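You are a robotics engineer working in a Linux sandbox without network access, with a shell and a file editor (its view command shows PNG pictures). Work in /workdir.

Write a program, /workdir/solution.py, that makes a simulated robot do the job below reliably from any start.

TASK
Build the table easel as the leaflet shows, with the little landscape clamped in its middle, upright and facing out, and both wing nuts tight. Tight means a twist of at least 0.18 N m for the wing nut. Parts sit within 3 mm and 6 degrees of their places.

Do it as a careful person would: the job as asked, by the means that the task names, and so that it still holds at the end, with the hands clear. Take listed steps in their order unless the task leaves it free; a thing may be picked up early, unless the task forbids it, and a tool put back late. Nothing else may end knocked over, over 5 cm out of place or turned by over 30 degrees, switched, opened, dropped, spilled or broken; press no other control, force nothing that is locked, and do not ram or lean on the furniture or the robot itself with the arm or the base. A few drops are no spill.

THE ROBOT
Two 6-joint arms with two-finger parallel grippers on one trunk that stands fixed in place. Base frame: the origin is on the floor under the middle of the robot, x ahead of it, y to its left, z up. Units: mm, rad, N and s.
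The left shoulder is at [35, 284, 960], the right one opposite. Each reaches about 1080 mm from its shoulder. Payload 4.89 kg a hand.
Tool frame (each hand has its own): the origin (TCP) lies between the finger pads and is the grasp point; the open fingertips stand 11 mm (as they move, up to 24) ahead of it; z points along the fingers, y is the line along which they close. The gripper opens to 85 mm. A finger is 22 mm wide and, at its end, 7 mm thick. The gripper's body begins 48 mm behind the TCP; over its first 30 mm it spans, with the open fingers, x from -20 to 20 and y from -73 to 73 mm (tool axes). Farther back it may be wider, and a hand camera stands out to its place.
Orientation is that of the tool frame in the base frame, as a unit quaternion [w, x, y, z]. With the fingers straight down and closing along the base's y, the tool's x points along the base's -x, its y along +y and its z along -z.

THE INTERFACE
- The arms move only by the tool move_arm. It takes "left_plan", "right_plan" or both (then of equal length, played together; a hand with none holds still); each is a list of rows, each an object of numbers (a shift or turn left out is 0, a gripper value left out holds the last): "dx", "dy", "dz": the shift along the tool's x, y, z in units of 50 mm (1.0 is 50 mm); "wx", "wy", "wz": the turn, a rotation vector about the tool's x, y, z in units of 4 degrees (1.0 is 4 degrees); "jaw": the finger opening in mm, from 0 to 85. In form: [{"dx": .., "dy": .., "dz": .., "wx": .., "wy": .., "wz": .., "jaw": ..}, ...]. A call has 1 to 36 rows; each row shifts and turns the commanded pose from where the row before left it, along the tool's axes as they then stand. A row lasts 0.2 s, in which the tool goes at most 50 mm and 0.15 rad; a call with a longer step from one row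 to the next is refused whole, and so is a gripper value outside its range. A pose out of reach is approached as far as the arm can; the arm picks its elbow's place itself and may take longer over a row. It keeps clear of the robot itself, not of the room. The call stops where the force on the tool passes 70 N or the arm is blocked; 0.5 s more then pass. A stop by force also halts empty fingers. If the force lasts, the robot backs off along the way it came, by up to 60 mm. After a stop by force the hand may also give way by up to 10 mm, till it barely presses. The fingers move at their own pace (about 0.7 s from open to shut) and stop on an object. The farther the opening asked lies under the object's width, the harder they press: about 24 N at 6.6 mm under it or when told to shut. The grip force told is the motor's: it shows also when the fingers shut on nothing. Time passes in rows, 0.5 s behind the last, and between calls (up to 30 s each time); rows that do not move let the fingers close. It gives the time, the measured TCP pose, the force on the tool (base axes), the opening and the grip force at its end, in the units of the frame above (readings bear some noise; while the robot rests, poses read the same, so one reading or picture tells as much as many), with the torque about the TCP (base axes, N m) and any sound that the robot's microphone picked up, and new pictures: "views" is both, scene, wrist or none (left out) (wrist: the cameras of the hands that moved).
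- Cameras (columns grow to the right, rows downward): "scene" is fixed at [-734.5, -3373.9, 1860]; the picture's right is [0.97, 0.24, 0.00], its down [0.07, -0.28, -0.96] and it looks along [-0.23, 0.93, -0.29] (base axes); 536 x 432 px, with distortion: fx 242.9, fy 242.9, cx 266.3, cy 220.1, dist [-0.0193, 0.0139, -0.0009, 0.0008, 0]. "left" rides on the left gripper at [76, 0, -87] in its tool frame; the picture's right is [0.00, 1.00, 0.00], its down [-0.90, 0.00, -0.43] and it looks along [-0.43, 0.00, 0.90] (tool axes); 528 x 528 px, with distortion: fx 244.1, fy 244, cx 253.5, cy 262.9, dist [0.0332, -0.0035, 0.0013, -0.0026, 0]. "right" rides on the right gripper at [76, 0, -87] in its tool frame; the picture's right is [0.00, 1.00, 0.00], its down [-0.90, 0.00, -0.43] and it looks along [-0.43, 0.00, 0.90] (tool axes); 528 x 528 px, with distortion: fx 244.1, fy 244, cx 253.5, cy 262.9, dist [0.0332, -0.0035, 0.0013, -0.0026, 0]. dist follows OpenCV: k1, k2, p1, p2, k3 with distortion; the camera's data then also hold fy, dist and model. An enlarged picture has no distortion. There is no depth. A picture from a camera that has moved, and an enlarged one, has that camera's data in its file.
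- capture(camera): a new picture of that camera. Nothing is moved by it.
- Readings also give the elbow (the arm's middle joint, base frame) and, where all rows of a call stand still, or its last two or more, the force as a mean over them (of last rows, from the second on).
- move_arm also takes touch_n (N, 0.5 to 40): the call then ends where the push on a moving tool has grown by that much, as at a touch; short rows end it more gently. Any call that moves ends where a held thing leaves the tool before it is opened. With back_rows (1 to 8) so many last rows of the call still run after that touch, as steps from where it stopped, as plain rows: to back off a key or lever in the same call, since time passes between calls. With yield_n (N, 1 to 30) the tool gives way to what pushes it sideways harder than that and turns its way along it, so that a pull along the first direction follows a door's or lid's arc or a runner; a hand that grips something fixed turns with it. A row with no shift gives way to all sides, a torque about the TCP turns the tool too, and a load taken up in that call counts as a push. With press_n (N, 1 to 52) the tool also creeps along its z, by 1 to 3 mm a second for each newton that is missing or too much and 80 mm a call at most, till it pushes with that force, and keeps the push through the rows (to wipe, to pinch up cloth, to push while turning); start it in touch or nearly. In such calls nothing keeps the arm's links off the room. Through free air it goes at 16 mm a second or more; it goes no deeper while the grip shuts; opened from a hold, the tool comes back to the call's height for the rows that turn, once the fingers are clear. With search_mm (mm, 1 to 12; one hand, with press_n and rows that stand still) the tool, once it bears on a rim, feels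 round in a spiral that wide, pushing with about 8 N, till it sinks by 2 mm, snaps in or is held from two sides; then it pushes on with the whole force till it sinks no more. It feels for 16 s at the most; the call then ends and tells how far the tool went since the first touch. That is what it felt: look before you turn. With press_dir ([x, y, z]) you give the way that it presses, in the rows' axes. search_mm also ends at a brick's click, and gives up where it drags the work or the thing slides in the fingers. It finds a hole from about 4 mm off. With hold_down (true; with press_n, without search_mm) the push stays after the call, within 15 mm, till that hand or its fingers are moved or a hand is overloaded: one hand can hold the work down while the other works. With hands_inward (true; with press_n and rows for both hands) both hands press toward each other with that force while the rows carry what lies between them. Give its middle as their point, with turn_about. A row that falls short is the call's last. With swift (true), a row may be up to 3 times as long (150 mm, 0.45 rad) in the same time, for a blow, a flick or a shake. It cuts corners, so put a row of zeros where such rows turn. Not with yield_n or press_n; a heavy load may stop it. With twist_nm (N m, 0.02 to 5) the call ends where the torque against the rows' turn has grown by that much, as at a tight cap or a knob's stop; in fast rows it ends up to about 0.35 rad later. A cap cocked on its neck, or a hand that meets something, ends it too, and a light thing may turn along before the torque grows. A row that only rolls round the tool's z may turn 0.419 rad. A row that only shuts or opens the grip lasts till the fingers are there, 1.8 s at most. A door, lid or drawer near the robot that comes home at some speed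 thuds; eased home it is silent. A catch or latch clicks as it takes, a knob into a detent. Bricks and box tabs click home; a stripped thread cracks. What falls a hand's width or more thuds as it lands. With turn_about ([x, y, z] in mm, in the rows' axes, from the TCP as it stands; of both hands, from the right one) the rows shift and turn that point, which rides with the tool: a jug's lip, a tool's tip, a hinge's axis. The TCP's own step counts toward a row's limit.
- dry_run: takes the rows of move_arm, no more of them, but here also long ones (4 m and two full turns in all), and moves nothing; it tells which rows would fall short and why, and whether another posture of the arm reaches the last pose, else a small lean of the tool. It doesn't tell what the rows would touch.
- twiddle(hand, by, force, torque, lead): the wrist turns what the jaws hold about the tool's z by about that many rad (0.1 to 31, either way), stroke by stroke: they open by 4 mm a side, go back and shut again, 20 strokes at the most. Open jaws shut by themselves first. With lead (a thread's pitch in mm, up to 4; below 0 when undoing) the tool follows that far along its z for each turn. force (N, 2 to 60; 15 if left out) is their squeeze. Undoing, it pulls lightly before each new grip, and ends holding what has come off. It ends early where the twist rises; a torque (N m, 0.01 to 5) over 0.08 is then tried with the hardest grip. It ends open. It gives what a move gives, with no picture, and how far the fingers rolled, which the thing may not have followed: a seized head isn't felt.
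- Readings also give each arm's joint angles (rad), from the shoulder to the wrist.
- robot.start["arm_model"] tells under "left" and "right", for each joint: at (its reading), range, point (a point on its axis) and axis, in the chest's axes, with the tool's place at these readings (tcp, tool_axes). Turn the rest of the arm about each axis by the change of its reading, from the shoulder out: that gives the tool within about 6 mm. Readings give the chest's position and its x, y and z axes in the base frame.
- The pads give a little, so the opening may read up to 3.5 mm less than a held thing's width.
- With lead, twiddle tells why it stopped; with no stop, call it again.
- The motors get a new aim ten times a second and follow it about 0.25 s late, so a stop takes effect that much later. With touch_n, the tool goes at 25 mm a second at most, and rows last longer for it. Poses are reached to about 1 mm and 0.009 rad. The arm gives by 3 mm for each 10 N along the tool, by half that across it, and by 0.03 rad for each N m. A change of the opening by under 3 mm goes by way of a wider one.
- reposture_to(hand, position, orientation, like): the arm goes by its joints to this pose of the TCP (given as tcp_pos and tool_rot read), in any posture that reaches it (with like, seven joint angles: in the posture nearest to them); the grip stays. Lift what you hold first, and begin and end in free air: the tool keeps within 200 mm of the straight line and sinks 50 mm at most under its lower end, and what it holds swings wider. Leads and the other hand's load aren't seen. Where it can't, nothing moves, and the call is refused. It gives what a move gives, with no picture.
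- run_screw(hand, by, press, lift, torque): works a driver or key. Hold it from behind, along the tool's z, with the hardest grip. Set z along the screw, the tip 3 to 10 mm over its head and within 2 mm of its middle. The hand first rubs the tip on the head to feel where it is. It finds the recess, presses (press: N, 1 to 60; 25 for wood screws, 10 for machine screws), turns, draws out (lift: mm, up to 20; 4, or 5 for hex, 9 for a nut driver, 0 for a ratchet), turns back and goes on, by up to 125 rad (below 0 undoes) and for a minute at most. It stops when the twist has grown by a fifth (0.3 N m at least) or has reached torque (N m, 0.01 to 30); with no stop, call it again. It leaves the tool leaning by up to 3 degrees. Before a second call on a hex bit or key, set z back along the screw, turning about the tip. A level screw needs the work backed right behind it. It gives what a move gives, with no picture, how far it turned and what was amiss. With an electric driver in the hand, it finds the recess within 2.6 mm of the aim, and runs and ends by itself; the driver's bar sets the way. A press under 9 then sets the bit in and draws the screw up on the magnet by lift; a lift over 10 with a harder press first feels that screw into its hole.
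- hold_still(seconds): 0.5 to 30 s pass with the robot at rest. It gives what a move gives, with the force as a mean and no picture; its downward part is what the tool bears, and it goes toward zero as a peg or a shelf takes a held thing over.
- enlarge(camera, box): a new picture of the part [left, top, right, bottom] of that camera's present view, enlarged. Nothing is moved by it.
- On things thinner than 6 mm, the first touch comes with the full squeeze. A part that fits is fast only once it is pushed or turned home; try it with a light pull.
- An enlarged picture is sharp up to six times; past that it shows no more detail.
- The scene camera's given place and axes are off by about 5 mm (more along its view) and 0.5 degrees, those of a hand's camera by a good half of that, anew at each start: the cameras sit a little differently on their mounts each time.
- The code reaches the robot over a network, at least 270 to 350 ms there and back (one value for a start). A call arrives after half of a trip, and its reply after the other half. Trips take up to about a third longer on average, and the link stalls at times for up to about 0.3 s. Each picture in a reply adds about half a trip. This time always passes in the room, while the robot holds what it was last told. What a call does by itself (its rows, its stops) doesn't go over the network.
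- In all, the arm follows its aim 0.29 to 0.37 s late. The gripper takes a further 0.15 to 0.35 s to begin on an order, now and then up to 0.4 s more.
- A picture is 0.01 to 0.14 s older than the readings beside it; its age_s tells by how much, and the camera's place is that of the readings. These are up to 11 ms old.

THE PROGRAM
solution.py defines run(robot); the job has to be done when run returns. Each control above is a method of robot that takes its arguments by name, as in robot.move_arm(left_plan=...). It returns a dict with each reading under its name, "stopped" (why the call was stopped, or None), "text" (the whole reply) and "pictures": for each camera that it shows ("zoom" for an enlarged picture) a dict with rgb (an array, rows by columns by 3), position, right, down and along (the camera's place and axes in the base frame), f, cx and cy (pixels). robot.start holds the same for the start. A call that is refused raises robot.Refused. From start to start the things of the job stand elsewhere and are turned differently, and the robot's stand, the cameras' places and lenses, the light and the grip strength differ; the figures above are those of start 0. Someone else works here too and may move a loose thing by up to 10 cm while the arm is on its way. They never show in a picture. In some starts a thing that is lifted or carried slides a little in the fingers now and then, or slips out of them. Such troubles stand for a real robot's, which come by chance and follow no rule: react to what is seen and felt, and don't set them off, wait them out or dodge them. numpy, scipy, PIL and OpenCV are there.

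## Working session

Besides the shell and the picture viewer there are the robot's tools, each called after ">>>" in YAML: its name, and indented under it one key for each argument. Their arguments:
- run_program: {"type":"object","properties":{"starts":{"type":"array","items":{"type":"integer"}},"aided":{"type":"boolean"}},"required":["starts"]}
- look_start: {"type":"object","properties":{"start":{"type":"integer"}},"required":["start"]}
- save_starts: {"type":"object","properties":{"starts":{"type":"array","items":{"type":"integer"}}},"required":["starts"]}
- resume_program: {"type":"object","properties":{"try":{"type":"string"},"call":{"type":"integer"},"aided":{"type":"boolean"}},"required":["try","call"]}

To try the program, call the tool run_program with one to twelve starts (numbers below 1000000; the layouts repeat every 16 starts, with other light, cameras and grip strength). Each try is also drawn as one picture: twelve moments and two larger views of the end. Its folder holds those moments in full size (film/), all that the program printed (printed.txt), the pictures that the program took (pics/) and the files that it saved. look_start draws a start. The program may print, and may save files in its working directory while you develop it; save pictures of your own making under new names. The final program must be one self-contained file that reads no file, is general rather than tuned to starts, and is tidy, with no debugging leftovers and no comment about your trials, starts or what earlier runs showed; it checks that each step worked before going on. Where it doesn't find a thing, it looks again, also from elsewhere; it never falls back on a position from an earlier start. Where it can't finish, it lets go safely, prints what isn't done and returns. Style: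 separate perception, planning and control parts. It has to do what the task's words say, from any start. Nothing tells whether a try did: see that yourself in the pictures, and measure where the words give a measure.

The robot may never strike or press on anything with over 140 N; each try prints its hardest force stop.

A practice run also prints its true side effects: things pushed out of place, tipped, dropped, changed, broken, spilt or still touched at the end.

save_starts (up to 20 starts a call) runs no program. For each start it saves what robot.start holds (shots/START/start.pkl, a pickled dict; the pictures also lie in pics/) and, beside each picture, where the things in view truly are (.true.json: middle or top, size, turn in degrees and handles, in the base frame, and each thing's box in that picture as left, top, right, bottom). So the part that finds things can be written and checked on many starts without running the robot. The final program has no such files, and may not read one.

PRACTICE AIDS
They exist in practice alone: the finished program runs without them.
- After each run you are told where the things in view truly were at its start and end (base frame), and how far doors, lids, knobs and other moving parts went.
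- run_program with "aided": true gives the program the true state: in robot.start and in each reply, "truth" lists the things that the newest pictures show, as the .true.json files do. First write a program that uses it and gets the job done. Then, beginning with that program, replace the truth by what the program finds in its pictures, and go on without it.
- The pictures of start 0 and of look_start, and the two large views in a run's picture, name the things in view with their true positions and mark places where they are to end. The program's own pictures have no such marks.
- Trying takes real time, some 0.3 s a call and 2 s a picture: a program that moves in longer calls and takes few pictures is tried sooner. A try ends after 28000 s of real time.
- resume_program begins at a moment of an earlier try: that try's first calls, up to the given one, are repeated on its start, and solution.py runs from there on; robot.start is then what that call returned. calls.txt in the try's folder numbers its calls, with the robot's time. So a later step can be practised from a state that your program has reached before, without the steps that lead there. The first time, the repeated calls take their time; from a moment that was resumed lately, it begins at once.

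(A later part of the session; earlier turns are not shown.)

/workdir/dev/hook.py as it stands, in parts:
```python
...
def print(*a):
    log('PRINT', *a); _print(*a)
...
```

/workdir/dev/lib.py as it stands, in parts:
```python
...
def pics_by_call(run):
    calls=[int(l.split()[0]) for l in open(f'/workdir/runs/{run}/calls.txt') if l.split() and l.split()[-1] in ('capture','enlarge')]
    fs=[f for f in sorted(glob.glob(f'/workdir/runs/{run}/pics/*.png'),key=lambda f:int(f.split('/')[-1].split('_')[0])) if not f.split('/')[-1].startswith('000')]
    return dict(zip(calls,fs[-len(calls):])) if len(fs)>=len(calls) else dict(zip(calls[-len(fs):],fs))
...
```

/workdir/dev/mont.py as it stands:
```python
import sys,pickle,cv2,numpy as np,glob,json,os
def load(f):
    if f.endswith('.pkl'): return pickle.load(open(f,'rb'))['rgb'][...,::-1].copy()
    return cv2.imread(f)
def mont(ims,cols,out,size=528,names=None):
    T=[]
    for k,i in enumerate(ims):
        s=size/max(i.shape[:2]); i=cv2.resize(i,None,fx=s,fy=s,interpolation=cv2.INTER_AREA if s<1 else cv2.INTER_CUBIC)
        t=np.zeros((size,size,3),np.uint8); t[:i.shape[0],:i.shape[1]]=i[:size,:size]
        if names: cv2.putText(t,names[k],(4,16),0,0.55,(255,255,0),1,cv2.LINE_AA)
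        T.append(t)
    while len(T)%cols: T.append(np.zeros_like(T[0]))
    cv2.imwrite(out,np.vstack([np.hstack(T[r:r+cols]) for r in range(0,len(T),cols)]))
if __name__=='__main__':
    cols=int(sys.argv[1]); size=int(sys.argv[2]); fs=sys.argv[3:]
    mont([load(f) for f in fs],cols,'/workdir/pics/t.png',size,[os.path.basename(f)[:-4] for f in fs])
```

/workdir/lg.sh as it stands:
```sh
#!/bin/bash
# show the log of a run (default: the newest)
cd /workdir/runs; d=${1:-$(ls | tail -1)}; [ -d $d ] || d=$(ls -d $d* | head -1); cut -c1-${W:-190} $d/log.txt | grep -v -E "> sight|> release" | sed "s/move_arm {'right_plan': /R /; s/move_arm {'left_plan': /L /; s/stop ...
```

```bash
cd /workdir && W=190 ./lg.sh 034_start103 | grep -v "EXTRA" | grep -B12 -A3 "fingers missed"; W=190 ./lg.sh 034_start103 | grep -v "EXTRA" | awk '/> mount rail/{f=1} /> mount nut/{exit} f' | grep -v "^ #" | head -70
```

```text
STATE 47
> mount upright
< next_carry cpu 2 upright right cost 3.8 slant 25 open 36 
> approach upright
 #48 t168 R 29} [36.0] tcp [538.5 113.2 791.3] F [0.2 0. 0.1] T [-1. 0. 6.] gap 36.0 
 fit upright moved [0.1 0. 0.4 -0. -0.1 -0. ] agree 0.69 vs truth [0.3 -0. 0.7] yaw -0.6 tilt 90.0/90
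> grasp upright
 #50 t170 R 1} tcp [535.7 111.3 784.2] F [0.6 -0.1 -0.5] T [-1. -3. 1.] gap 36.0 
 #51 t173 R 10, touch_n: 5.0} tcp [525.6 100.7 747.9] F [0.6 0.8 0.3] T [-2. 0. 1.] gap 36.0 
 #52 t175 R 1} [0.0] tcp [525.6 100.7 747.9] F [-0.4 -0.9 -1.4] T [-3. 1. -4.] gap 0.0 
 #53 t176 R 1} [36.0] tcp [525.6 100.7 747.9] F [-0.4 0.2 0.3] T [0. 1. -1.] gap 36.0 
 #54 t179 R 6} tcp [537.6 113.8 790. ] F [-0.1 -1.1 0.2] T [0. -3. -2.] gap 36.0 
PRINT the fingers missed the upright
< next_carry cpu 1 upright right cost 3.9 slant 25 open 36 
> approach upright
 #55 t182 R 3} [36.0] tcp [539.2 114.3 790.2] F [0.4 -0.4 -0.4] T [-2. -1. 2.] gap 36.0 
> mount rail
< next_carry cpu 5 rail right cost 0.0 slant 0 open 40 
> approach rail
 fit rail moved [0. -0.7 0.3 0. 0. -0. ] agree 0.73 vs truth [-0.3 0. 1.1] yaw -0.1 tilt 0.0/0
> grasp rail
> insert
 fit rail moved [-0.1 -0.1 0.2 -0. 0.2 -0. ] agree 0.83 vs truth [-0.3 0.1 1.7] yaw 0.4 tilt 0.4/0
 fit base moved [-1.4 -0.5 0. 0. 0. 0.4] agree 0.15 vs truth [0.1 -26.2 1.3] yaw 11.9 tilt 0.0/0
 fit base moved [-7.9 3.6 0. 0. 0. -2.5] agree 0.22 vs truth [-2.3 -18.8 1.3] yaw 9.0 tilt 0.0/0
 fit clamp moved [0. 0.1 0. -0. -0. 0. ] agree 0.07 vs truth [2. -28.6 0.9] yaw 12.3 tilt 0.2/0
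 fit upright moved [-0. -0. -0. 0. -0. -0.] agree -0.00 vs truth [-7.5 -34.5 1.1] yaw 11.9 tilt 0.0/0
 fit upright moved [-0. 0. -0. -0.4 -0. 0. ] agree 0.36 vs truth [8.3 -18.6 0. ] yaw 11.9 tilt 0.4/0
> relocate_easel
 fit base moved [-0.9 0.2 -0.1 0. 0. 0.6] agree 0.37 vs truth [-0.4 -25.4 1.2] yaw 12.5 tilt 0.0/0
 fit base moved [1.7 -2.7 -0. 0. 0. 3.8] agree 0.42 vs truth [-0.3 -29.3 1.3] yaw 15.7 tilt 0.0/0
 fit base moved [-1.4 2. 0. 0. 0. -1.4] agree 0.40 vs truth [-16.1 22.2 1.2] yaw -0.4 tilt 0.0/0
 fit base moved [-2. -1. 0. 0. 0. -0.6] agree 0.27 vs truth [-18.7 115.1 1.2] yaw -87.1 tilt 0.0/0
 fit base moved [-0.3 0.5 0. 0. 0. 0.5] agree 0.25 vs truth [74.4 -133.4 1.2] yaw -1.0 tilt 0.0/0
 fit base moved [0.5 -1. 0. 0. 0. -2.2] agree 0.25 vs truth [143.1 -153.3 1.2] yaw 88.8 tilt 0.0/0
 fit base moved [3.4 -1.6 0. 0. 0. -0.3] agree 0.32 vs truth [130.7 -66.9 1.2] yaw -89.3 tilt 0.0/0
PRINT the easel was not where it had been
> insert
 fit rail moved [0.1 0.1 0.2 0. -0.1 -0. ] agree 0.90 vs truth [-0.3 -0.3 2. ] yaw 0.4 tilt 0.1/0
 fit base moved [1.2 -0.4 -0.1 0. 0. 0.1] agree 0.41 vs truth [-15.7 21.1 1.1] yaw -0.3 tilt 0.0/0
 fit base moved [1.2 -2. -0.1 0. 0. 0.1] agree 0.39 vs truth [-16.9 20.1 1.1] yaw -0.3 tilt 0.0/0
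 fit clamp moved [-0.4 0.1 -0. -0. -0. 0. ] agree 0.61 vs truth [-15.9 20.8 0.8] yaw -0.0 tilt 0.1/0
 fit upright moved [0. 0. 0. 0. 0. 0.] agree 0.00 vs truth [-15.1 21. 0.9] yaw -0.3 tilt 0.0/0
 fit upright moved [-0. 0. -0. -0.4 -0.3 -0. ] agree 0.07 vs truth [-15.6 19.9 -0.1] yaw -0.3 tilt 0.5/0
> enter
> withdraw
 fit rail moved [0.1 -0.1 0.1 -0. -0.1 -0. ] agree 0.92 vs truth [0.3 0.1 1.4] yaw 0.3 tilt 0.1/0
 fit base moved [0.3 -0.3 -0.1 0. 0. -0.1] agree 0.35 vs truth [-15.7 20.6 1.1] yaw -0.4 tilt 0.0/0
 fit base moved [0.3 -0.9 -0.1 0. 0. -0.1] agree 0.36 vs truth [-16.2 20.2 1.1] yaw -0.4 tilt 0.0/0
 fit clamp moved [0. 0.2 0. -0. -0. 0.1] agree 0.06 vs truth [-15.7 20.5 0.7] yaw 0.0 tilt 0.1/0
 fit upright moved [0. 0. 0. 0. 0. -0.] agree 0.00 vs truth [-15. 20.6 0.8] yaw -0.4 tilt 0.0/0
 fit upright moved [-0. 0. -0. -0.8 -0.2 -0. ] agree 0.10 vs truth [-16.5 19. -0.2] yaw -0.4 tilt 0.9/0
> relocate_easel
 fit base moved [-1. -0.1 0.1 0. 0. -0. ] agree 0.48 vs truth [-16.4 21.4 1.1] yaw -0.4 tilt 0.0/0
 fit base moved [-1.2 -0. 0.1 0. 0. -0.1] agree 0.47 vs truth [-16.4 21.6 1.2] yaw -0.5 tilt 0.0/0
 fit base moved [-1.6 1.3 0. 0. 0. -0.3] agree 0.47 vs truth [23.7 21.8 1.2] yaw 3.2 tilt 0.0/0
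 fit base moved [-0.4 -1.2 0. 0. 0. -0. ] agree 0.37 vs truth [-45.9 90.2 1.2] yaw -89.0 tilt 0.0/0
 fit base moved [4.6 1.2 0. 0. 0. 0.1] agree 0.27 vs truth [121.4 12.8 1.2] yaw -88.9 tilt 0.0/0
 fit base moved [2.7 1.3 0. 0. 0. -1.8] agree 0.33 vs truth [62.5 -40.9 1.2] yaw 86.7 tilt 0.0/0
 fit base moved [4.5 -0.3 0. 0. 0. 1.5] agree 0.28 vs truth [-63.7 -22.3 1.2] yaw -2.5 tilt 0.0/0
 fit base moved [-3.2 -6.8 0. 0. 0. 4.9] agree 0.34 vs truth [106.1 -143. 1.2] yaw -4.1 tilt 0.0/0
PRINT the easel was not where it had been
> set_down
 fit rail moved [-0.1 0. -0.1 -0. 0.1 -0. ] agree 0.88 vs truth [0.3 -0.8 2.4] yaw 0.1 tilt 0.2/0
 fit rail moved [1.5 -0.8 0.3 0. 0. 0. ] agree 0.71 vs truth [-0.7 0.3 1.2] yaw 0.0 tilt 0.0/0
< next_carry cpu 5 rail right cost 0.0 slant 0 open 40 
> approach rail
 fit rail moved [-0.1 0.3 0.3 0. 0. -0. ] agree 0.80 vs truth [-0.6 0.5 1.4] yaw 0.0 tilt 0.0/0
> grasp rail
> insert
 fit rail moved [0.3 -0. 0.1 0. 0. -0. ] agree 0.95 vs truth [0. -0.6 1.6] yaw -0.2 tilt 0.2/0
 fit base moved [1.7 0.1 0. 0. 0. -1.6] agree 0.17 vs truth [24.9 20.6 1.2] yaw 1.7 tilt 0.0/0
 fit base moved [2.3 16.4 -0. 0. 0. -3.2] agree 0.44 vs truth [37.4 31.2 1.2] yaw 0.0 tilt 0.0/0
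 fit clamp moved [0.3 0.1 0. -0. 0. 0. ] agree 0.24 vs truth [37.7 30.8 0.9] yaw 0.4 tilt 0.1/0
 fit upright moved [-0. 0. 0. 0. 0. -0.] agree 0.00 vs truth [37.8 30.9 0.9] yaw 0.0 tilt 0.0/0
 fit upright moved [0. 0. -0. -0.1 0.2 -0. ] agree 0.07 vs truth [37.5 31.7 -0.1] yaw 0.0 tilt 0.3/0
> relocate_easel
 fit base moved [-0.6 -0.6 -0. 0. 0. -0. ] agree 0.20 vs truth [36.6 31.3 1.2] yaw -0.0 tilt 0.0/0
 fit base moved [-0.3 -6.2 -0. 0. 0. -0.6] agree 0.29 vs truth [32.4 27.5 1.2] yaw -0.6 tilt 0.0/0
 fit base moved [1. 5.7 0. 0. 0. -3.4] agree 0.46 vs truth [2.6 4.4 1.2] yaw 0.1 tilt 0.0/0
 fit base moved [-1.9 -0.7 0. 0. 0. -1.3] agree 0.28 vs truth [106.8 -7. 1.2] yaw -77.8 tilt 0.0/0
 fit base moved [-0.5 -3.2 0. 0. 0. -1.4] agree 0.32 vs truth [-41. 89.8 1.2] yaw 89.6 tilt 0.0/0
 fit base moved [-1.4 -3.1 0. 0. 0. -0.7] agree 0.36 vs truth [182.8 -68.2 1.2] yaw 15.3 tilt 0.0/0
 fit base moved [2.5 -1.9 0. 0. 0. -1.1] agree 0.28 vs truth [63.1 -52.2 1.2] yaw -87.6 tilt 0.0/0
 fit base moved [-3.8 3.5 0. 0. 0. -0.7] agree 0.34 vs truth [-90.3 17.6 1.2] yaw -87.2 tilt 0.0/0
PRINT the easel was not where it had been
```

```bash
cd /workdir && for k in upright ledge canvas clamp rail nut; do echo $k grasps $(cat runs/0{17,20,21,22,23,24,26,31,33,34}*/log.txt | grep -c "^> grasp $k") slips $(cat runs/0{17,20,21,22,23,24,26,31,33,34}*/log.txt | grep -c "the $k slipped") ; done; grep -A1 "slipped out" runs/0{17,20,21,22,23,24,26,31,33,34}*/log.txt | grep -v "^--" | grep -A1 "canvas slipped" | cut -c1-160; python3 -c "
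import json
for t in json.load(open('shots/9/pics/000_right.true.json'))['things'][:2]: print(t)"; ls runs/034_start121/pics | sed -n 40,52p; cat > dev/s2.py <<'E'
exec(open('/workdir/dev/lib.py').read())
P=pics_by_call('034_start121')
mont([cv2.imread(P[n]) for n in (115,117,133,135)],2,'pics/t.png')
E
OMP_NUM_THREADS=1 python3 dev/s2.py
```

```text
upright grasps 81 slips 5
ledge grasps 45 slips 4
canvas grasps 37 slips 2
clamp grasps 30 slips 2
rail grasps 27 slips 3
nut grasps 68 slips 3
runs/034_start121/log.txt:PRINT the canvas slipped out of the fingers
runs/034_start121/log.txt-      truth landscape [629.0, -114.0, 749.0] yaw -5.0 tilt 71 foot 720.0
{'name': 'easel base', 'centre': [682.0, 34.0, 741.0], 'size': [208.0, 180.0, 42.0], 'yaw': 31.0, 'tilt': 0, 'foot_top_z': [720.0, 762.0], 'box': [361, 162, 526, 334]}
{'name': 'easel upright', 'centre': [520.0, 90.0, 727.0], 'size': [32.0, 14.0, 267.0], 'yaw': -42.0, 'tilt': 90, 'foot_top_z': [720.0, 734.0], 'box': [468, 33, 534, 159]}
043_zoom.png
050_right.json
050_right.png
052_zoom.json
052_zoom.png
062_right.json
062_right.png
065_zoom.json
065_zoom.png
067_right.json
067_right.png
070_right.json
070_right.png
```

View /workdir/pics/t.png

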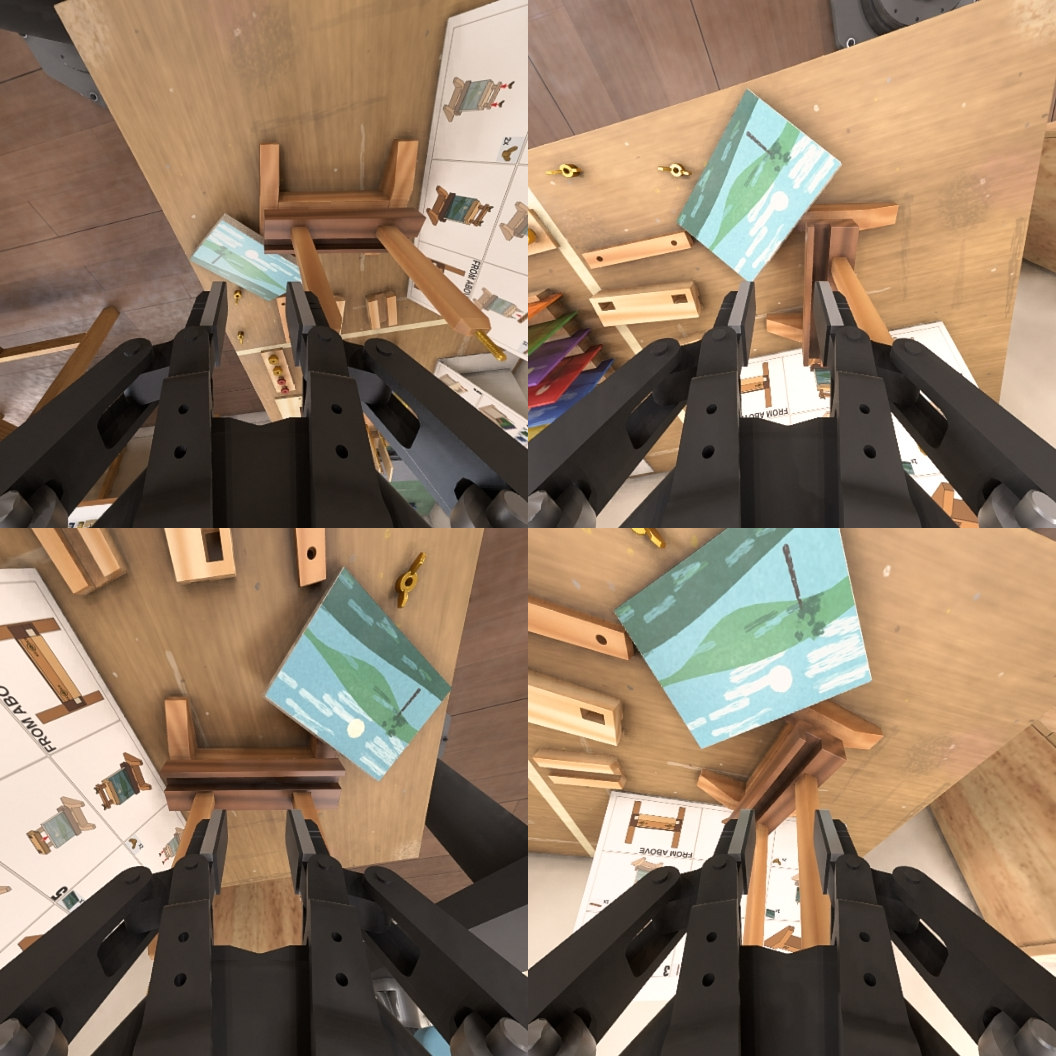

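```bash
cd /workdir; ls; wc -l src/*.py; cat mk.sh; cat src/a_geometry.py src/b_kit.py
```

```text
__pycache__
data
dev
lg.sh
mk.sh
pics
runs
shots
solution.py
src
src_033
start0
truth_tab.py
   175 src/a_geometry.py
   209 src/b_kit.py
   263 src/c_vision.py
   207 src/d_detect.py
   279 src/d_scene.py
   294 src/e_planning.py
   299 src/f_grips.py
   191 src/g_control.py
   291 src/h_looking.py
    96 src/i_nuts.py
   257 src/j_job.py
  2561 total
#!/bin/bash
# usage: mk.sh '{cfg json}'  -> dev build;  mk.sh final
cd /workdir
if [ "$1" = final ]; then cat src/*.py > solution.py; else echo "${1:-{\}}" > dev/cfg.json; cat src/*.py dev/hook.py > solution.py; fi
python3 -m pyflakes solution.py 2>/dev/null | head; python3 -m py_compile solution.py
import collections
import functools
import itertools
import math

import cv2
import numpy as np
from numpy.linalg import inv
from scipy import ndimage
from scipy.spatial import ConvexHull, cKDTree
from scipy.spatial.transform import Rotation

# ======================================================================================
# Geometry. Poses are 4 x 4 matrices, lengths are in mm, angles in degrees unless noted.
# ======================================================================================

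UP = np.array([0.0, 0.0, 1.0])
DEG = math.pi / 180


def shift(x=0.0, y=0.0, z=0.0):
    pose = np.eye(4)
    pose[:3, 3] = x, y, z
    return pose


def raised(pose, height):
    return shift(z=height) @ pose


def twist_pose(twist):
    """Pose from a shift (mm) and a rotation vector (rad)."""
    pose = shift(*twist[:3])
    pose[:3, :3] = cv2.Rodrigues(np.asarray(twist[3:], float))[0]
    return pose


def pose_twist(pose):
    return np.r_[pose[:3, 3], Rotation.from_matrix(pose[:3, :3]).as_rotvec()]


def turn(axis, degrees):
    twist = np.zeros(6)
    twist[3 + "xyz".index(axis)] = degrees * DEG
    return twist_pose(twist)


def apply(pose, points):
    return np.asarray(points, float) @ pose[:3, :3].T + pose[:3, 3]


def pose_from_axes(axes, origin):
    """Pose with these (slightly rounded) x, y and z axes."""
    u, _, vt = np.linalg.svd(np.array(axes, float).T)
    pose = shift(*origin)
    pose[:3, :3] = u @ vt
    return pose


def unit(v):
    return v / np.maximum(np.linalg.norm(v, axis=-1, keepdims=True), 1e-9)


def heading(pose):
    return math.atan2(pose[1, 0], pose[0, 0]) / DEG


def lean(pose):
    """Angle between the pose's z axis and the vertical."""
    return math.acos(np.clip(pose[2, 2], -1, 1)) / DEG


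def pose_slant(tool):
    """Angle between the fingers and straight down."""
    return 180 - lean(tool)


def first(pair):
    return pair[0]


def gap_between(a, b):
    """Distance and angle between two poses."""
    twist = pose_twist(inv(a) @ b)
    return np.linalg.norm(twist[:3]), np.linalg.norm(twist[3:]) / DEG


def box_corners(xs, ys, zs):
    return np.array(list(itertools.product(xs, ys, zs)), float)


def circle(centre, radius, count=16):
    a = (np.arange(count) + 0.5) * 2 * math.pi / count
    return np.c_[np.cos(a), np.sin(a), 0 * a] * radius + centre


class Solid:
    """A convex body, as the planes n . x + d <= 0."""

    def __init__(self, corners):
        self.corners = np.asarray(corners, float)
        self.planes = np.unique(ConvexHull(self.corners).equations.round(6), axis=0)

    def clearance(self, points):
        """A lower bound of each point's distance; below zero inside."""
        return (points @ self.planes[:, :3].T + self.planes[:, 3]).max(axis=-1)

    def hides(self, points, eye, margin):
        """Which lines of sight pass through the body, grown by the margin."""
        at_point = points @ self.planes[:, :3].T + self.planes[:, 3] - margin
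        at_eye = self.planes[:, :3] @ eye + self.planes[:, 3] - margin
        with np.errstate(divide="ignore", invalid="ignore"):
            crossing = at_point / (at_point - at_eye)
        enter = np.where(at_point > 0, np.where(at_eye > 0, 2.0, crossing), 0.0).max(axis=1)
        leave = np.where((at_point <= 0) & (at_eye > 0), crossing, 1.0).min(axis=1)
        return enter < leave


class Shape:
    """A thing's convex solids, and the edges and round outlines that show in pictures."""

    def __init__(self, spacing=3.0):
        self.spacing = spacing
        self.solids, self.rods = [], []
        self.points, self.tangents = np.zeros((0, 3)), np.zeros((0, 3))
        self.weights = np.zeros(0)
        self.corners = self.low = self.high = None

    def solid(self, corners):
        self.solids.append(Solid(corners))
        self.corners = np.vstack([solid.corners for solid in self.solids])
        self.low, self.high = self.corners.min(axis=0), self.corners.max(axis=0)

    def line(self, a, b, weight=1.0, spacing=None):
        a, b = np.array(a, float), np.array(b, float)
        count = max(1, round(np.linalg.norm(b - a) / (spacing or self.spacing)))
        along = (np.arange(count)[:, None] + 1) / (count + 1)
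        self.points = np.vstack([self.points, a + along * (b - a)])
        self.tangents = np.vstack([self.tangents, np.tile(unit(b - a), (count, 1))])
        self.weights = np.r_[self.weights, np.full(count, weight)]

    def loop(self, corners, weight=1.0, spacing=None):
        for a, b in zip(corners, np.roll(corners, -1, axis=0)):
            self.line(a, b, weight, spacing)

    def tube(self, first, second, weight=1.0):
        """The edges of a prism or frustum between two like polygons."""
        self.loop(first, weight)
        self.loop(second, weight)
        for a, b in zip(first, second):
            self.line(a, b, weight)

    def rod(self, a, b, radius, count):
        """The outline of a cylinder, which depends on where it is seen from."""
        a, b = np.array(a, float), np.array(b, float)
        along = (np.arange(count)[:, None] + 0.5) / count
        self.rods.append((a + along * (b - a), unit(b - a), radius))

    def outline(self, eye):
        """Edge points, tangents and weights that the shape itself leaves in view."""
        points, tangents, weights = [self.points], [self.tangents], [self.weights]
        for centres, axis, radius in self.rods:
            side = unit(np.cross(axis, centres - eye)) * radius
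            points += [centres + side, centres - side]
            tangents.append(np.tile(axis, (2 * len(centres), 1)))
            weights.append(np.ones(2 * len(centres)))
        points, tangents, weights = map(np.concatenate, (points, tangents, weights))
        seen = ~self.hides(points, eye, -0.3)
        return points[seen], tangents[seen], weights[seen]

    def hides(self, points, eye, margin):
        hidden = np.zeros(len(points), bool)
        for solid in self.solids:
            hidden |= solid.hides(points, eye, margin)
        return hidden


# ======================================================================================
# The kit. Each part's frame has x along its length, y to the easel's back, z up and its
# origin under its middle. Seats are the parts' places in the frame of the base.
# ======================================================================================

POST_X = 55.0            # mortises, holes and studs lie this far from the middle
BASE_TOP = 42.0
MORTISE_FLOOR = 6.0
SHOULDER = 245.0         # heights along an upright, from its foot
STUD_TIP = 267.0
PIN_TOP = 55.5
LEDGE_HOLE_Y, LEDGE_TOP, GROOVE_FLOOR = 8.5, 30.0, 16.0
LIP = (-26.4, -19.8)
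CLAMP_HOLE_Y, CLAMP_GROOVE, CLAMP_TOP = 10.5, 7.0, 24.0
CANVAS_Y, CANVAS_TOP = -19.6, 130.0
HOLDER_FLOOR, HOLDER_TOP = 6.0, 20.0
RAIL_TOP = 14.0
HUB = 15.0
WINGSPAN = 39.0
THREAD_PITCH = 1.0


def rectangle(x, y, z, length, width):
    return np.array([[x + i * length / 2, y + j * width / 2, z] for i, j in ((-1, -1), (1, -1), (1, 1), (-1, 1))])


def section(profile, x):
    return np.array([[x, y, z] for y, z in profile], float)


def block_shape(length, width, height, spacing=3.0):
    shape = Shape(spacing)
    low, high = rectangle(0, 0, 0.3, length, width), rectangle(0, 0, height, length, width)
    shape.tube(low, high)
    shape.solid(np.vstack([low, high]))
    return shape


def base_shape():
    shape = Shape()
    profile = [(-89.8, 1.0), (-89.8, 16.2), (-35.6, 41.6), (35.6, 41.6), (89.8, 16.2), (89.8, 1.0)]
    for side in (-1, 1):
        inner, outer = section(profile, side * 78.3), section(profile, side * 103.9)
        shape.solid(np.vstack([inner, outer]))
        shape.loop(inner)
        shape.loop(outer)
        for corner in (0, 1, 4, 5):
            shape.line(inner[corner], outer[corner])
        shape.loop(rectangle(side * POST_X, 0, BASE_TOP, 20.6, 14.5), spacing=1.5)
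        for z in (1.0, BASE_TOP):
            shape.line((-78, side * 20, z), (78, side * 20, z))
    shape.solid(box_corners((-78.3, 78.3), (-20, 20), (1.0, BASE_TOP)))
    return shape


def upright_shape():
    shape = Shape(4.0)
    foot, neck = rectangle(0, 0, 0, 20, 13.9), rectangle(0, 0, SHOULDER - 8.2, 20, 13.9)
    top = rectangle(0, 0, SHOULDER - 0.2, 14.5, 8.7)
    shape.loop(foot, spacing=1.2)
    shape.loop(top, spacing=1.2)
    for low, middle, high in zip(foot, neck, top):
        shape.line(low, middle)
        shape.line(middle, high, spacing=1.2)
    shape.solid(np.vstack([foot, neck, top]))
    shape.rod((0, 0, SHOULDER + 1), (0, 0, STUD_TIP - 1.5), 2.85, 14)
    shape.loop(circle((0, 0, STUD_TIP - 0.3), 2.4, 12))
    shape.solid(np.vstack([circle((0, 0, z), 2.7, 8) for z in (SHOULDER, STUD_TIP - 0.5)]))
    for side in (-1, 1):
        shape.rod((side * 10.5, 0, PIN_TOP - 3), (side * 15, 0, PIN_TOP - 3), 2.95, 5)
    return shape


def grooved_shape(length, height, groove, floor, hole_y):
    """A bar with two holes and a groove, which opens upward if its floor is the higher half's."""
    shape = Shape()
    rim, back = (height, 0.5) if floor > height / 2 else (0.5, height)
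    front, rear = groove
    profile = [(-26.4, back), (-26.4, rim), (front, rim), (front, floor),
               (rear, floor), (rear, rim), (26.4, rim), (26.4, back)]
    ends = (-length / 2, length / 2)
    shape.tube(section(profile, ends[0]), section(profile, ends[1]))
    for ys, z in (((-26.4, front), rim), ((-26.4, 26.4), floor), ((rear, 26.4), rim)):
        shape.solid(box_corners(ends, ys, (back, z)))
    for side, z in itertools.product((-1, 1), (0.5, height)):
        shape.loop(rectangle(side * POST_X, hole_y, z, 21.4, 15.0), spacing=1.5)
    return shape


def rail_shape():
    shape = block_shape(149.7, 23.8, RAIL_TOP)
    for side, z in itertools.product((-1, 1), (0.3, RAIL_TOP)):
        shape.loop(circle((side * POST_X, 0, z), 4.2))
    return shape


def stud_shape():
    """What shows of an upright above the rail, about the point where it comes out."""
    shape, tip = Shape(), STUD_TIP - SHOULDER - RAIL_TOP
    shape.rod((0, 0, 0.5), (0, 0, tip - 1.5), 2.9, 10)
    shape.loop(circle((0, 0, tip), 1.95, 24))
    shape.loop(circle((0, 0, tip - 1.0), 2.9, 24), 0.6)
    shape.solid(np.vstack([circle((0, 0, z), 1.9, 8) for z in (0.0, tip - 0.5)]))
    return shape


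def nut_shape():
    shape = Shape(1.5)
    shape.solid(np.vstack([circle((0, 0, z), 7.45) for z in (0.5, 10.8)]))
    shape.rod((0, 0, 1), (0, 0, 10), 7.45, 5)
    for z, radius, count in ((0.7, 7.45, 20), (10.8, 7.2, 20), (10.8, 3.45, 12)):
        shape.loop(circle((0, 0, z), radius, count))
    wing = [(7.2, 4.2), (12.0, 5.7), (19.4, 13.0), (17.6, 18.9), (12.1, 18.9), (4.9, 10.8)]
    for side in (-1, 1):
        faces = [np.array([[side * x, y, z] for x, z in wing]) for y in (-1.6, 1.6)]
        shape.solid(np.vstack(faces))
        for face, k in itertools.product(faces, range(5)):
            shape.line(face[k], face[k + 1])
        for k in (2, 3, 4):
            shape.line(faces[0][k], faces[1][k])
    return shape


def holder_shape():
    shape = Shape()
    for side in (-1, 1):
        low, high = (rectangle(0, side * 17.5, z, 90, 17) for z in (0.5, HOLDER_TOP))
        shape.tube(low, high)
        shape.solid(np.vstack([low, high]))
    return shape


def leaflet_shape():
    shape = Shape(8.0)
    profile = [(-96, 0), (0, 265), (96, 0)]
    left, right = section(profile, -210), section(profile, 210)
    shape.solid(np.vstack([left, right]))
    shape.loop([left[0], right[0], right[1], left[1]])
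    return shape


SHAPES = {
    "base": base_shape(),
    "upright": upright_shape(),
    "ledge": grooved_shape(199.8, LEDGE_TOP, (LIP[1], -2.4), GROOVE_FLOOR, LEDGE_HOLE_Y),
    "canvas": block_shape(179.4, 15.9, CANVAS_TOP - 0.5),
    "clamp": grooved_shape(149.8, CLAMP_TOP, (-18.5, 0.3), CLAMP_GROOVE, CLAMP_HOLE_Y),
    "rail": rail_shape(),
    "stud": stud_shape(),
    "nut": nut_shape(),
    "holder": holder_shape(),
    "leaflet": leaflet_shape(),
}

LEDGE_Z = MORTISE_FLOOR + PIN_TOP
CANVAS_Z = LEDGE_Z + GROOVE_FLOOR
RAIL_Z = MORTISE_FLOOR + SHOULDER
STUD_Z = MORTISE_FLOOR + STUD_TIP
SEATS = {
    "upright": [shift(side * POST_X, 0, MORTISE_FLOOR) for side in (-1, 1)],
    "ledge": [shift(0, -LEDGE_HOLE_Y, LEDGE_Z)],
    "canvas": [shift(0, CANVAS_Y, CANVAS_Z)],
    "clamp": [shift(0, -CLAMP_HOLE_Y, CANVAS_Z + CANVAS_TOP - CLAMP_GROOVE)],
    "rail": [shift(0, 0, RAIL_Z)],
    "nut": [shift(side * POST_X, 0, RAIL_Z + RAIL_TOP) for side in (-1, 1)],
}


def resting(kind, turned):
    """The pose in which a part, turned so, rests on the table about a point under its middle."""
    corners = apply(turned, SHAPES[kind].corners)
    return shift(*-(corners.min(axis=0) + corners.max(axis=0))[:2] / 2, -corners[:, 2].min()) @ turned


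def bar_rests(kind, rolls):
    """A bar rolled over by these angles, and standing on either end."""
    return [resting(kind, turned) for turned in [turn("x", roll) for roll in rolls] + [turn("y", 90), turn("y", -90)]]


# How each thing may rest on the table: as it should, and toppled.
RESTS = {kind: [np.eye(4)] for kind in SHAPES}
RESTS["upright"] = [shift(0, SHOULDER / 2, 7) @ turn("x", 90)]
RESTS["canvas"] += [shift(z=HOLDER_FLOOR), shift(z=HOLDER_TOP)]
TOPPLED = collections.defaultdict(list, {
    "ledge": bar_rests("ledge", (180, 90, -90)),
    "clamp": bar_rests("clamp", (180, 90, -90)),
    "rail": bar_rests("rail", (90,)),
    "nut": [resting("nut", turn("x", tilt) @ turn("z", roll)) for tilt, roll in ((90, 16.5), (90, -16.5), (126, 0))],
})
ONE_SIDED = ("upright", "ledge", "canvas", "clamp")


def nearest_rest(kind, pose):
    return max(RESTS[kind] + TOPPLED[kind], key=lambda rest: rest[2, :3] @ pose[2, :3])


def is_propped(kind, pose):
    """Whether a part in this pose has one end clearly off the table."""
    tilt = lean(pose @ inv(nearest_rest(kind, pose)))
    return tilt * DEG * np.ptp(SHAPES[kind].corners, axis=0).max() > 7.0


def settled(kind, pose, table=0.0):
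    """The pose in which a part comes to rest on the table when it is let go in this one."""
    rest = nearest_rest(kind, pose)
    frame = pose @ inv(rest)
    return shift(*frame[:2, 3], table) @ turn("z", heading(frame)) @ rest
```

```bash
cd /workdir; cat src/j_job.py
```

```text
# ======================================================================================
# Control, part 4: the steps of the job.
# ======================================================================================

ORDER = ("upright", "ledge", "canvas", "clamp", "rail", "nut")
BEARS_ON = {"upright": (), "ledge": ("upright",), "canvas": ("ledge",), "clamp": ("upright", "canvas"),
            "rail": ("upright", "clamp"), "nut": ("rail",)}
NUDGES = ((0, 0), (0, 0), (0, -1), (1, 0), (0, 1), (-1, 0))    # mm along the seat's x and y, try after try


class Builder:
    """Takes the parts up and mounts them, in the leaflet's order."""

    ROUNDS = 14      # carries allowed for one part
    SETBACKS = 5     # and how many of them may go wrong

    def __init__(self, robot):
        self.rig = Rig(robot)
        self.scene = self.rig.scene
        self.looker = Looker(self.rig)
        self.chooser = Chooser(self.scene, self.rig.planners)
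        self.faults = []

    def holder(self):
        """The planner of the hand that holds a part, or None."""
        return next((planner for planner in self.rig.planners if planner.hand.load), None)

    def approach(self, thing, carry):
        """Bring the open hand to stand before the thing. Returns whether it still lies as was planned for."""
        planner, grip = carry.planner, carry.grip
        self.rig.go(planner, thing.pose @ grip.pose @ shift(z=-STANDOFF), grip.opening)
        return (self.looker.check_loose(planner, thing)
                and self.chooser.pick_cost(planner, thing, thing.pose, grip) < math.inf)

    def grasp(self, thing, hand, grip):
        """Close the hand on the thing before which it stands."""
        tool, before = thing.pose @ grip.pose, hand.aim
        hand.line(between(before, tool, 9.0, 180)[1])
        least = HUB / 2 if thing.kind == "nut" and not grip.mounts else grip.width - 4.5
        if hand.feel(tool, 5.0, 4.0) > 4.0 or not least < hand.grip(0.0) < grip.width + 2.0:
            hand.grip(grip.opening)
            hand.line(before, 8.0)
            raise Trouble(f"the fingers missed the {thing.kind}")
        along = (inv(hand.tool) @ thing.pose - inv(grip.pose))[:3, 3]
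        hand.load, hand.hold = thing, grip._replace(pose=grip.pose @ shift(-along[0], 0, -along[2]), width=hand.opening)
        thing.pose = thing.seat = None
        self.scene.holder_empty |= thing is self.scene.canvas

    def release(self, planner):
        """Open the hand and take it off its part."""
        hand, thing = planner.hand, planner.hand.load
        thing.pose, hand.load = hand.tool @ hand.held, None
        hand.grip(hand.hold.opening)
        hand.line(self.chooser.retreat(planner, thing, hand.aim, hand.hold.opening)[1], 8.0)

    def fetch(self, kind):
        """Take up the next part of a kind. Returns what to do with it, or None if things lie otherwise by now."""
        for thing in self.scene.of_kind(kind):
            if thing.pose is None:
                self.looker.relocate(self.rig.surveyor(), thing, self.scene.base.middle)
                return None
        thing, carry = self.chooser.next_carry(kind)
        if carry is None:
            self.looker.relocate(self.rig.surveyor(), thing, thing.middle)
            raise Trouble(f"no hand can get at the {kind}")
        hand = carry.planner.hand
        if not hand.calibrated:
            self.looker.calibrate(carry.planner)
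        if not self.approach(thing, carry):
            return None
        self.grasp(thing, hand, carry.grip)
        hand.line(raised(hand.aim, LIFT), 8.0)
        return carry

    def set_down(self, carry):
        """Put the held part on the table."""
        planner, hand = carry.planner, carry.planner.hand
        thing, hold = hand.load, hand.hold
        self.rig.go(planner, raised(carry.goal, LIFT) @ hold.pose)
        if self.looker.fit_load(hand, [hand.picture()]) < 0.5:
            hand.hold = hold
        if hand.feel(raised(carry.goal, 5) @ hand.hold.pose, 3.0, 5.0) > 2.5:
            self.scene.shunned.append(carry.goal[:3, 3])
            hand.line(raised(carry.goal, LIFT) @ hand.hold.pose, 8.0)
            raise Trouble(f"something lies where the {thing.kind} was to be put")
        hand.feel(raised(carry.goal, -8) @ hand.hold.pose, 2.5, 1.0)
        self.release(planner)
        self.scene.put(thing, settled(thing.kind, carry.goal, self.scene.table))
        self.looker.check_loose(planner, thing)

    def sight(self, planner, seat):
        """Look at the held part and at where it is to go. Returns the pose that it should end in."""
        hand, kind = planner.hand, planner.hand.load.kind
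        entry = raised(self.scene.base.pose @ seat, ENTRY[kind])
        corners = hand.load.shape.corners[hand.load.shape.corners[:, 2] < 31]
        points = np.vstack([apply(hand.tool @ hand.held, corners), apply(entry, corners)])
        views = [hand.picture(), hand.close_up(points, 25.0)]
        if self.looker.fit_load(hand, views) < 0.4 and kind != "canvas":
            raise Askew(f"the {kind} does not sit in the fingers as it should")
        if self.looker.fit_easel(hand, views, BEARS_ON[kind]) < 0.35:
            self.looker.relocate_easel()
            raise Trouble("the easel was not where it had been")
        goal = self.scene.seat_pose(kind, seat, views[0].eye)
        return self.looker.fit_stud(hand, goal, views[1:]) if kind == "nut" else goal

    def enter(self, hand, tools):
        """Feel the held part through these tool poses, from the first on. Returns whether it went in."""
        if hand.load.kind != "upright":
            return hand.follow(through(tools, 1.1, 2.0)[1:], touch_n=3.0) and hand.force[2] < 3
        deeper = 4.0 - hand.feel(raised(tools[1], -4.0), 2.0, 0.7)
        tools = [hand.aim] + [raised(tool, -deeper) for tool in tools[2:]]
        return hand.follow(through(tools, 2.5, 2.0), touch_n=10.0) and hand.force[2] < 3

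    def lower(self, hand, goal):
        """Take a part that has entered down to its seat. Returns whether it got there."""
        for nudge in NUDGES:
            tool = goal @ shift(*nudge) @ hand.hold.pose
            if hand.tool[2, 3] > tool[2, 3] + 7:
                hand.feel(raised(tool, 4), 8.0, 3.0)
            if hand.tool[2, 3] < tool[2, 3] + 7:
                hand.feel(raised(tool, -5), 5.0, 1.0)
            height = hand.tool[2, 3] - tool[2, 3]
            if height < 2.8:
                return True
            self.looker.fit_load(hand, [hand.picture()])
            hand.line(raised(goal, (hand.tool @ hand.held)[2, 3] - goal[2, 3] + 3) @ hand.hold.pose, 3.0, 2.0)
        return False

    def withdraw(self, hand, goal):
        """Draw a part straight up off the easel. Returns False, with the part pushed back, if the easel clings to it."""
        tool = goal @ hand.hold.pose
        depth = ENTRY[hand.load.kind] + tool[2, 3] - hand.tool[2, 3]
        clear = raised(hand.aim, max(depth, 0) + 5)
        if depth < 5:
            hand.line(clear, 5.0)
            return True
        if hand.feel(clear, 4.0, 3.0) < 3 and hand.rest()[2] > -3.0:
            return True
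        hand.feel(raised(tool, -5), 12.0, 2.0)
        return False

    def insert(self, carry):
        """Bring the held part into its seat, or else back to where it is clear of the easel."""
        planner, hand, seat = carry.planner, carry.planner.hand, carry.seat
        kind = hand.load.kind
        stages = entry_stages(kind, seat)
        self.rig.go(planner, self.scene.base.pose @ seat @ stages[0] @ hand.hold.pose)
        for nudge in NUDGES:
            goal = self.sight(planner, seat)
            tools = [goal @ shift(*nudge) @ stage @ hand.hold.pose for stage in stages]
            hand.line(tools[1], 10.0)
            if kind == "nut":
                wrench = Wrench(hand, goal @ shift(*nudge))
                if wrench.catch():
                    return self.fasten(hand, wrench, seat)
            elif (self.enter(hand, tools[1:]) and (self.lower(hand, goal) or kind in SLIDERS)
                  or not self.withdraw(hand, goal)):
                return self.leave(planner, goal, seat)
            hand.line(tools[0], 6.0, 3.0)
        raise Trouble(f"the {kind} does not go in")

    def leave(self, planner, goal, seat):
        """Let go of a part in its seat and see how it sits there; grip it again and put it right if need be."""
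        hand, part, grip = planner.hand, planner.hand.load, planner.hand.hold
        for tries_left in (2, 1, 0):
            self.release(planner)
            part.pose, part.seat = goal, seat
            off = self.looker.fit_mounted(hand, part)
            if off is None:
                part.seat = None
                return self.looker.relocate(planner, part, goal[:3, 3])
            if off[2] < 2.0 and (part.kind != "canvas" or abs(off[0]) < 1.5):
                return None
            if not tries_left:
                return self.faults.append(f"the {part.kind} does not sit quite in its place")
            goal = self.scene.seat_pose(part.kind, seat, goal[:3, 3])
            self.grasp(part, hand, grip)
            if part.kind == "canvas":
                hand.line(raised(hand.aim, 3.0))
                hand.line(raised(goal, max(off[2], 0) + 3.0) @ hand.hold.pose, 3.0)
            self.lower(hand, goal)

    def fasten(self, hand, wrench, seat):
        """Tighten a nut that has caught, and take the hand off it."""
        nut, hand.load = hand.load, None
        try:
            wrench.tighten()
        finally:
            hand.grip(wrench.OPEN)
            hand.line(raised(hand.aim, STANDOFF), 8.0)
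        nut.pose, nut.seat = wrench.seat @ turn("z", -wrench.angle), seat
        if wrench.height > 3.0:
            self.faults.append("a nut has jammed above the rail")

    def recover(self, planner):
        """Find the part that has slipped out of a hand."""
        hand = planner.hand
        thing, hand.load = hand.load, None
        hand.grip(hand.hold.opening)
        self.looker.relocate(planner, thing, (hand.tool @ hand.held)[:3, 3])

    def advance(self, kind, may_mount):
        """One carry of a part of this kind: into a seat, or to a better place on the table."""
        try:
            carry = self.chooser.onward(self.holder(), may_mount) if self.holder() else self.fetch(kind)
            if carry and carry.seat is None:
                self.set_down(carry)
            elif carry:
                self.insert(carry)
                if kind == "canvas":
                    self.looker.check_facing(carry.planner)
        except Slipped as trouble:
            print(trouble)
            self.recover(self.holder())

    def mount(self, kind):
        """Bring one more part of a kind into a free seat."""
        open_seats, setbacks, may_mount = len(self.scene.open_seats(kind)), 0, True
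        for _ in range(self.ROUNDS):
            try:
                self.advance(kind, may_mount)
            except Trouble as trouble:
                print(trouble)
                setbacks += 1
                may_mount = setbacks % 2 == 1 and not isinstance(trouble, Askew)
            if len(self.scene.open_seats(kind)) < open_seats:
                return
            if setbacks > self.SETBACKS:
                break
        raise Trouble(f"the {kind} could not be mounted")

    def build(self):
        self.looker.survey()
        self.scene.face_from_leaflet()
        for kind in ORDER:
            while self.scene.open_seats(kind):
                self.mount(kind)

    def stand_down(self):
        """Put down what is still held, and take the hands away."""
        if self.holder():
            self.advance(self.holder().hand.load.kind, False)
        for planner in self.rig.planners:
            self.rig.park(planner)


def run(robot):
    builder = Builder(robot)
    for step in builder.build, builder.stand_down:
        try:
            step()
        except (Trouble, robot.Refused) as trouble:
            print(trouble)
    faults = builder.faults + [f"{kind} not mounted" for kind in ORDER for _ in builder.scene.open_seats(kind)]
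    print("Not done: " + "; ".join(faults) if faults else "The easel is built.")
```

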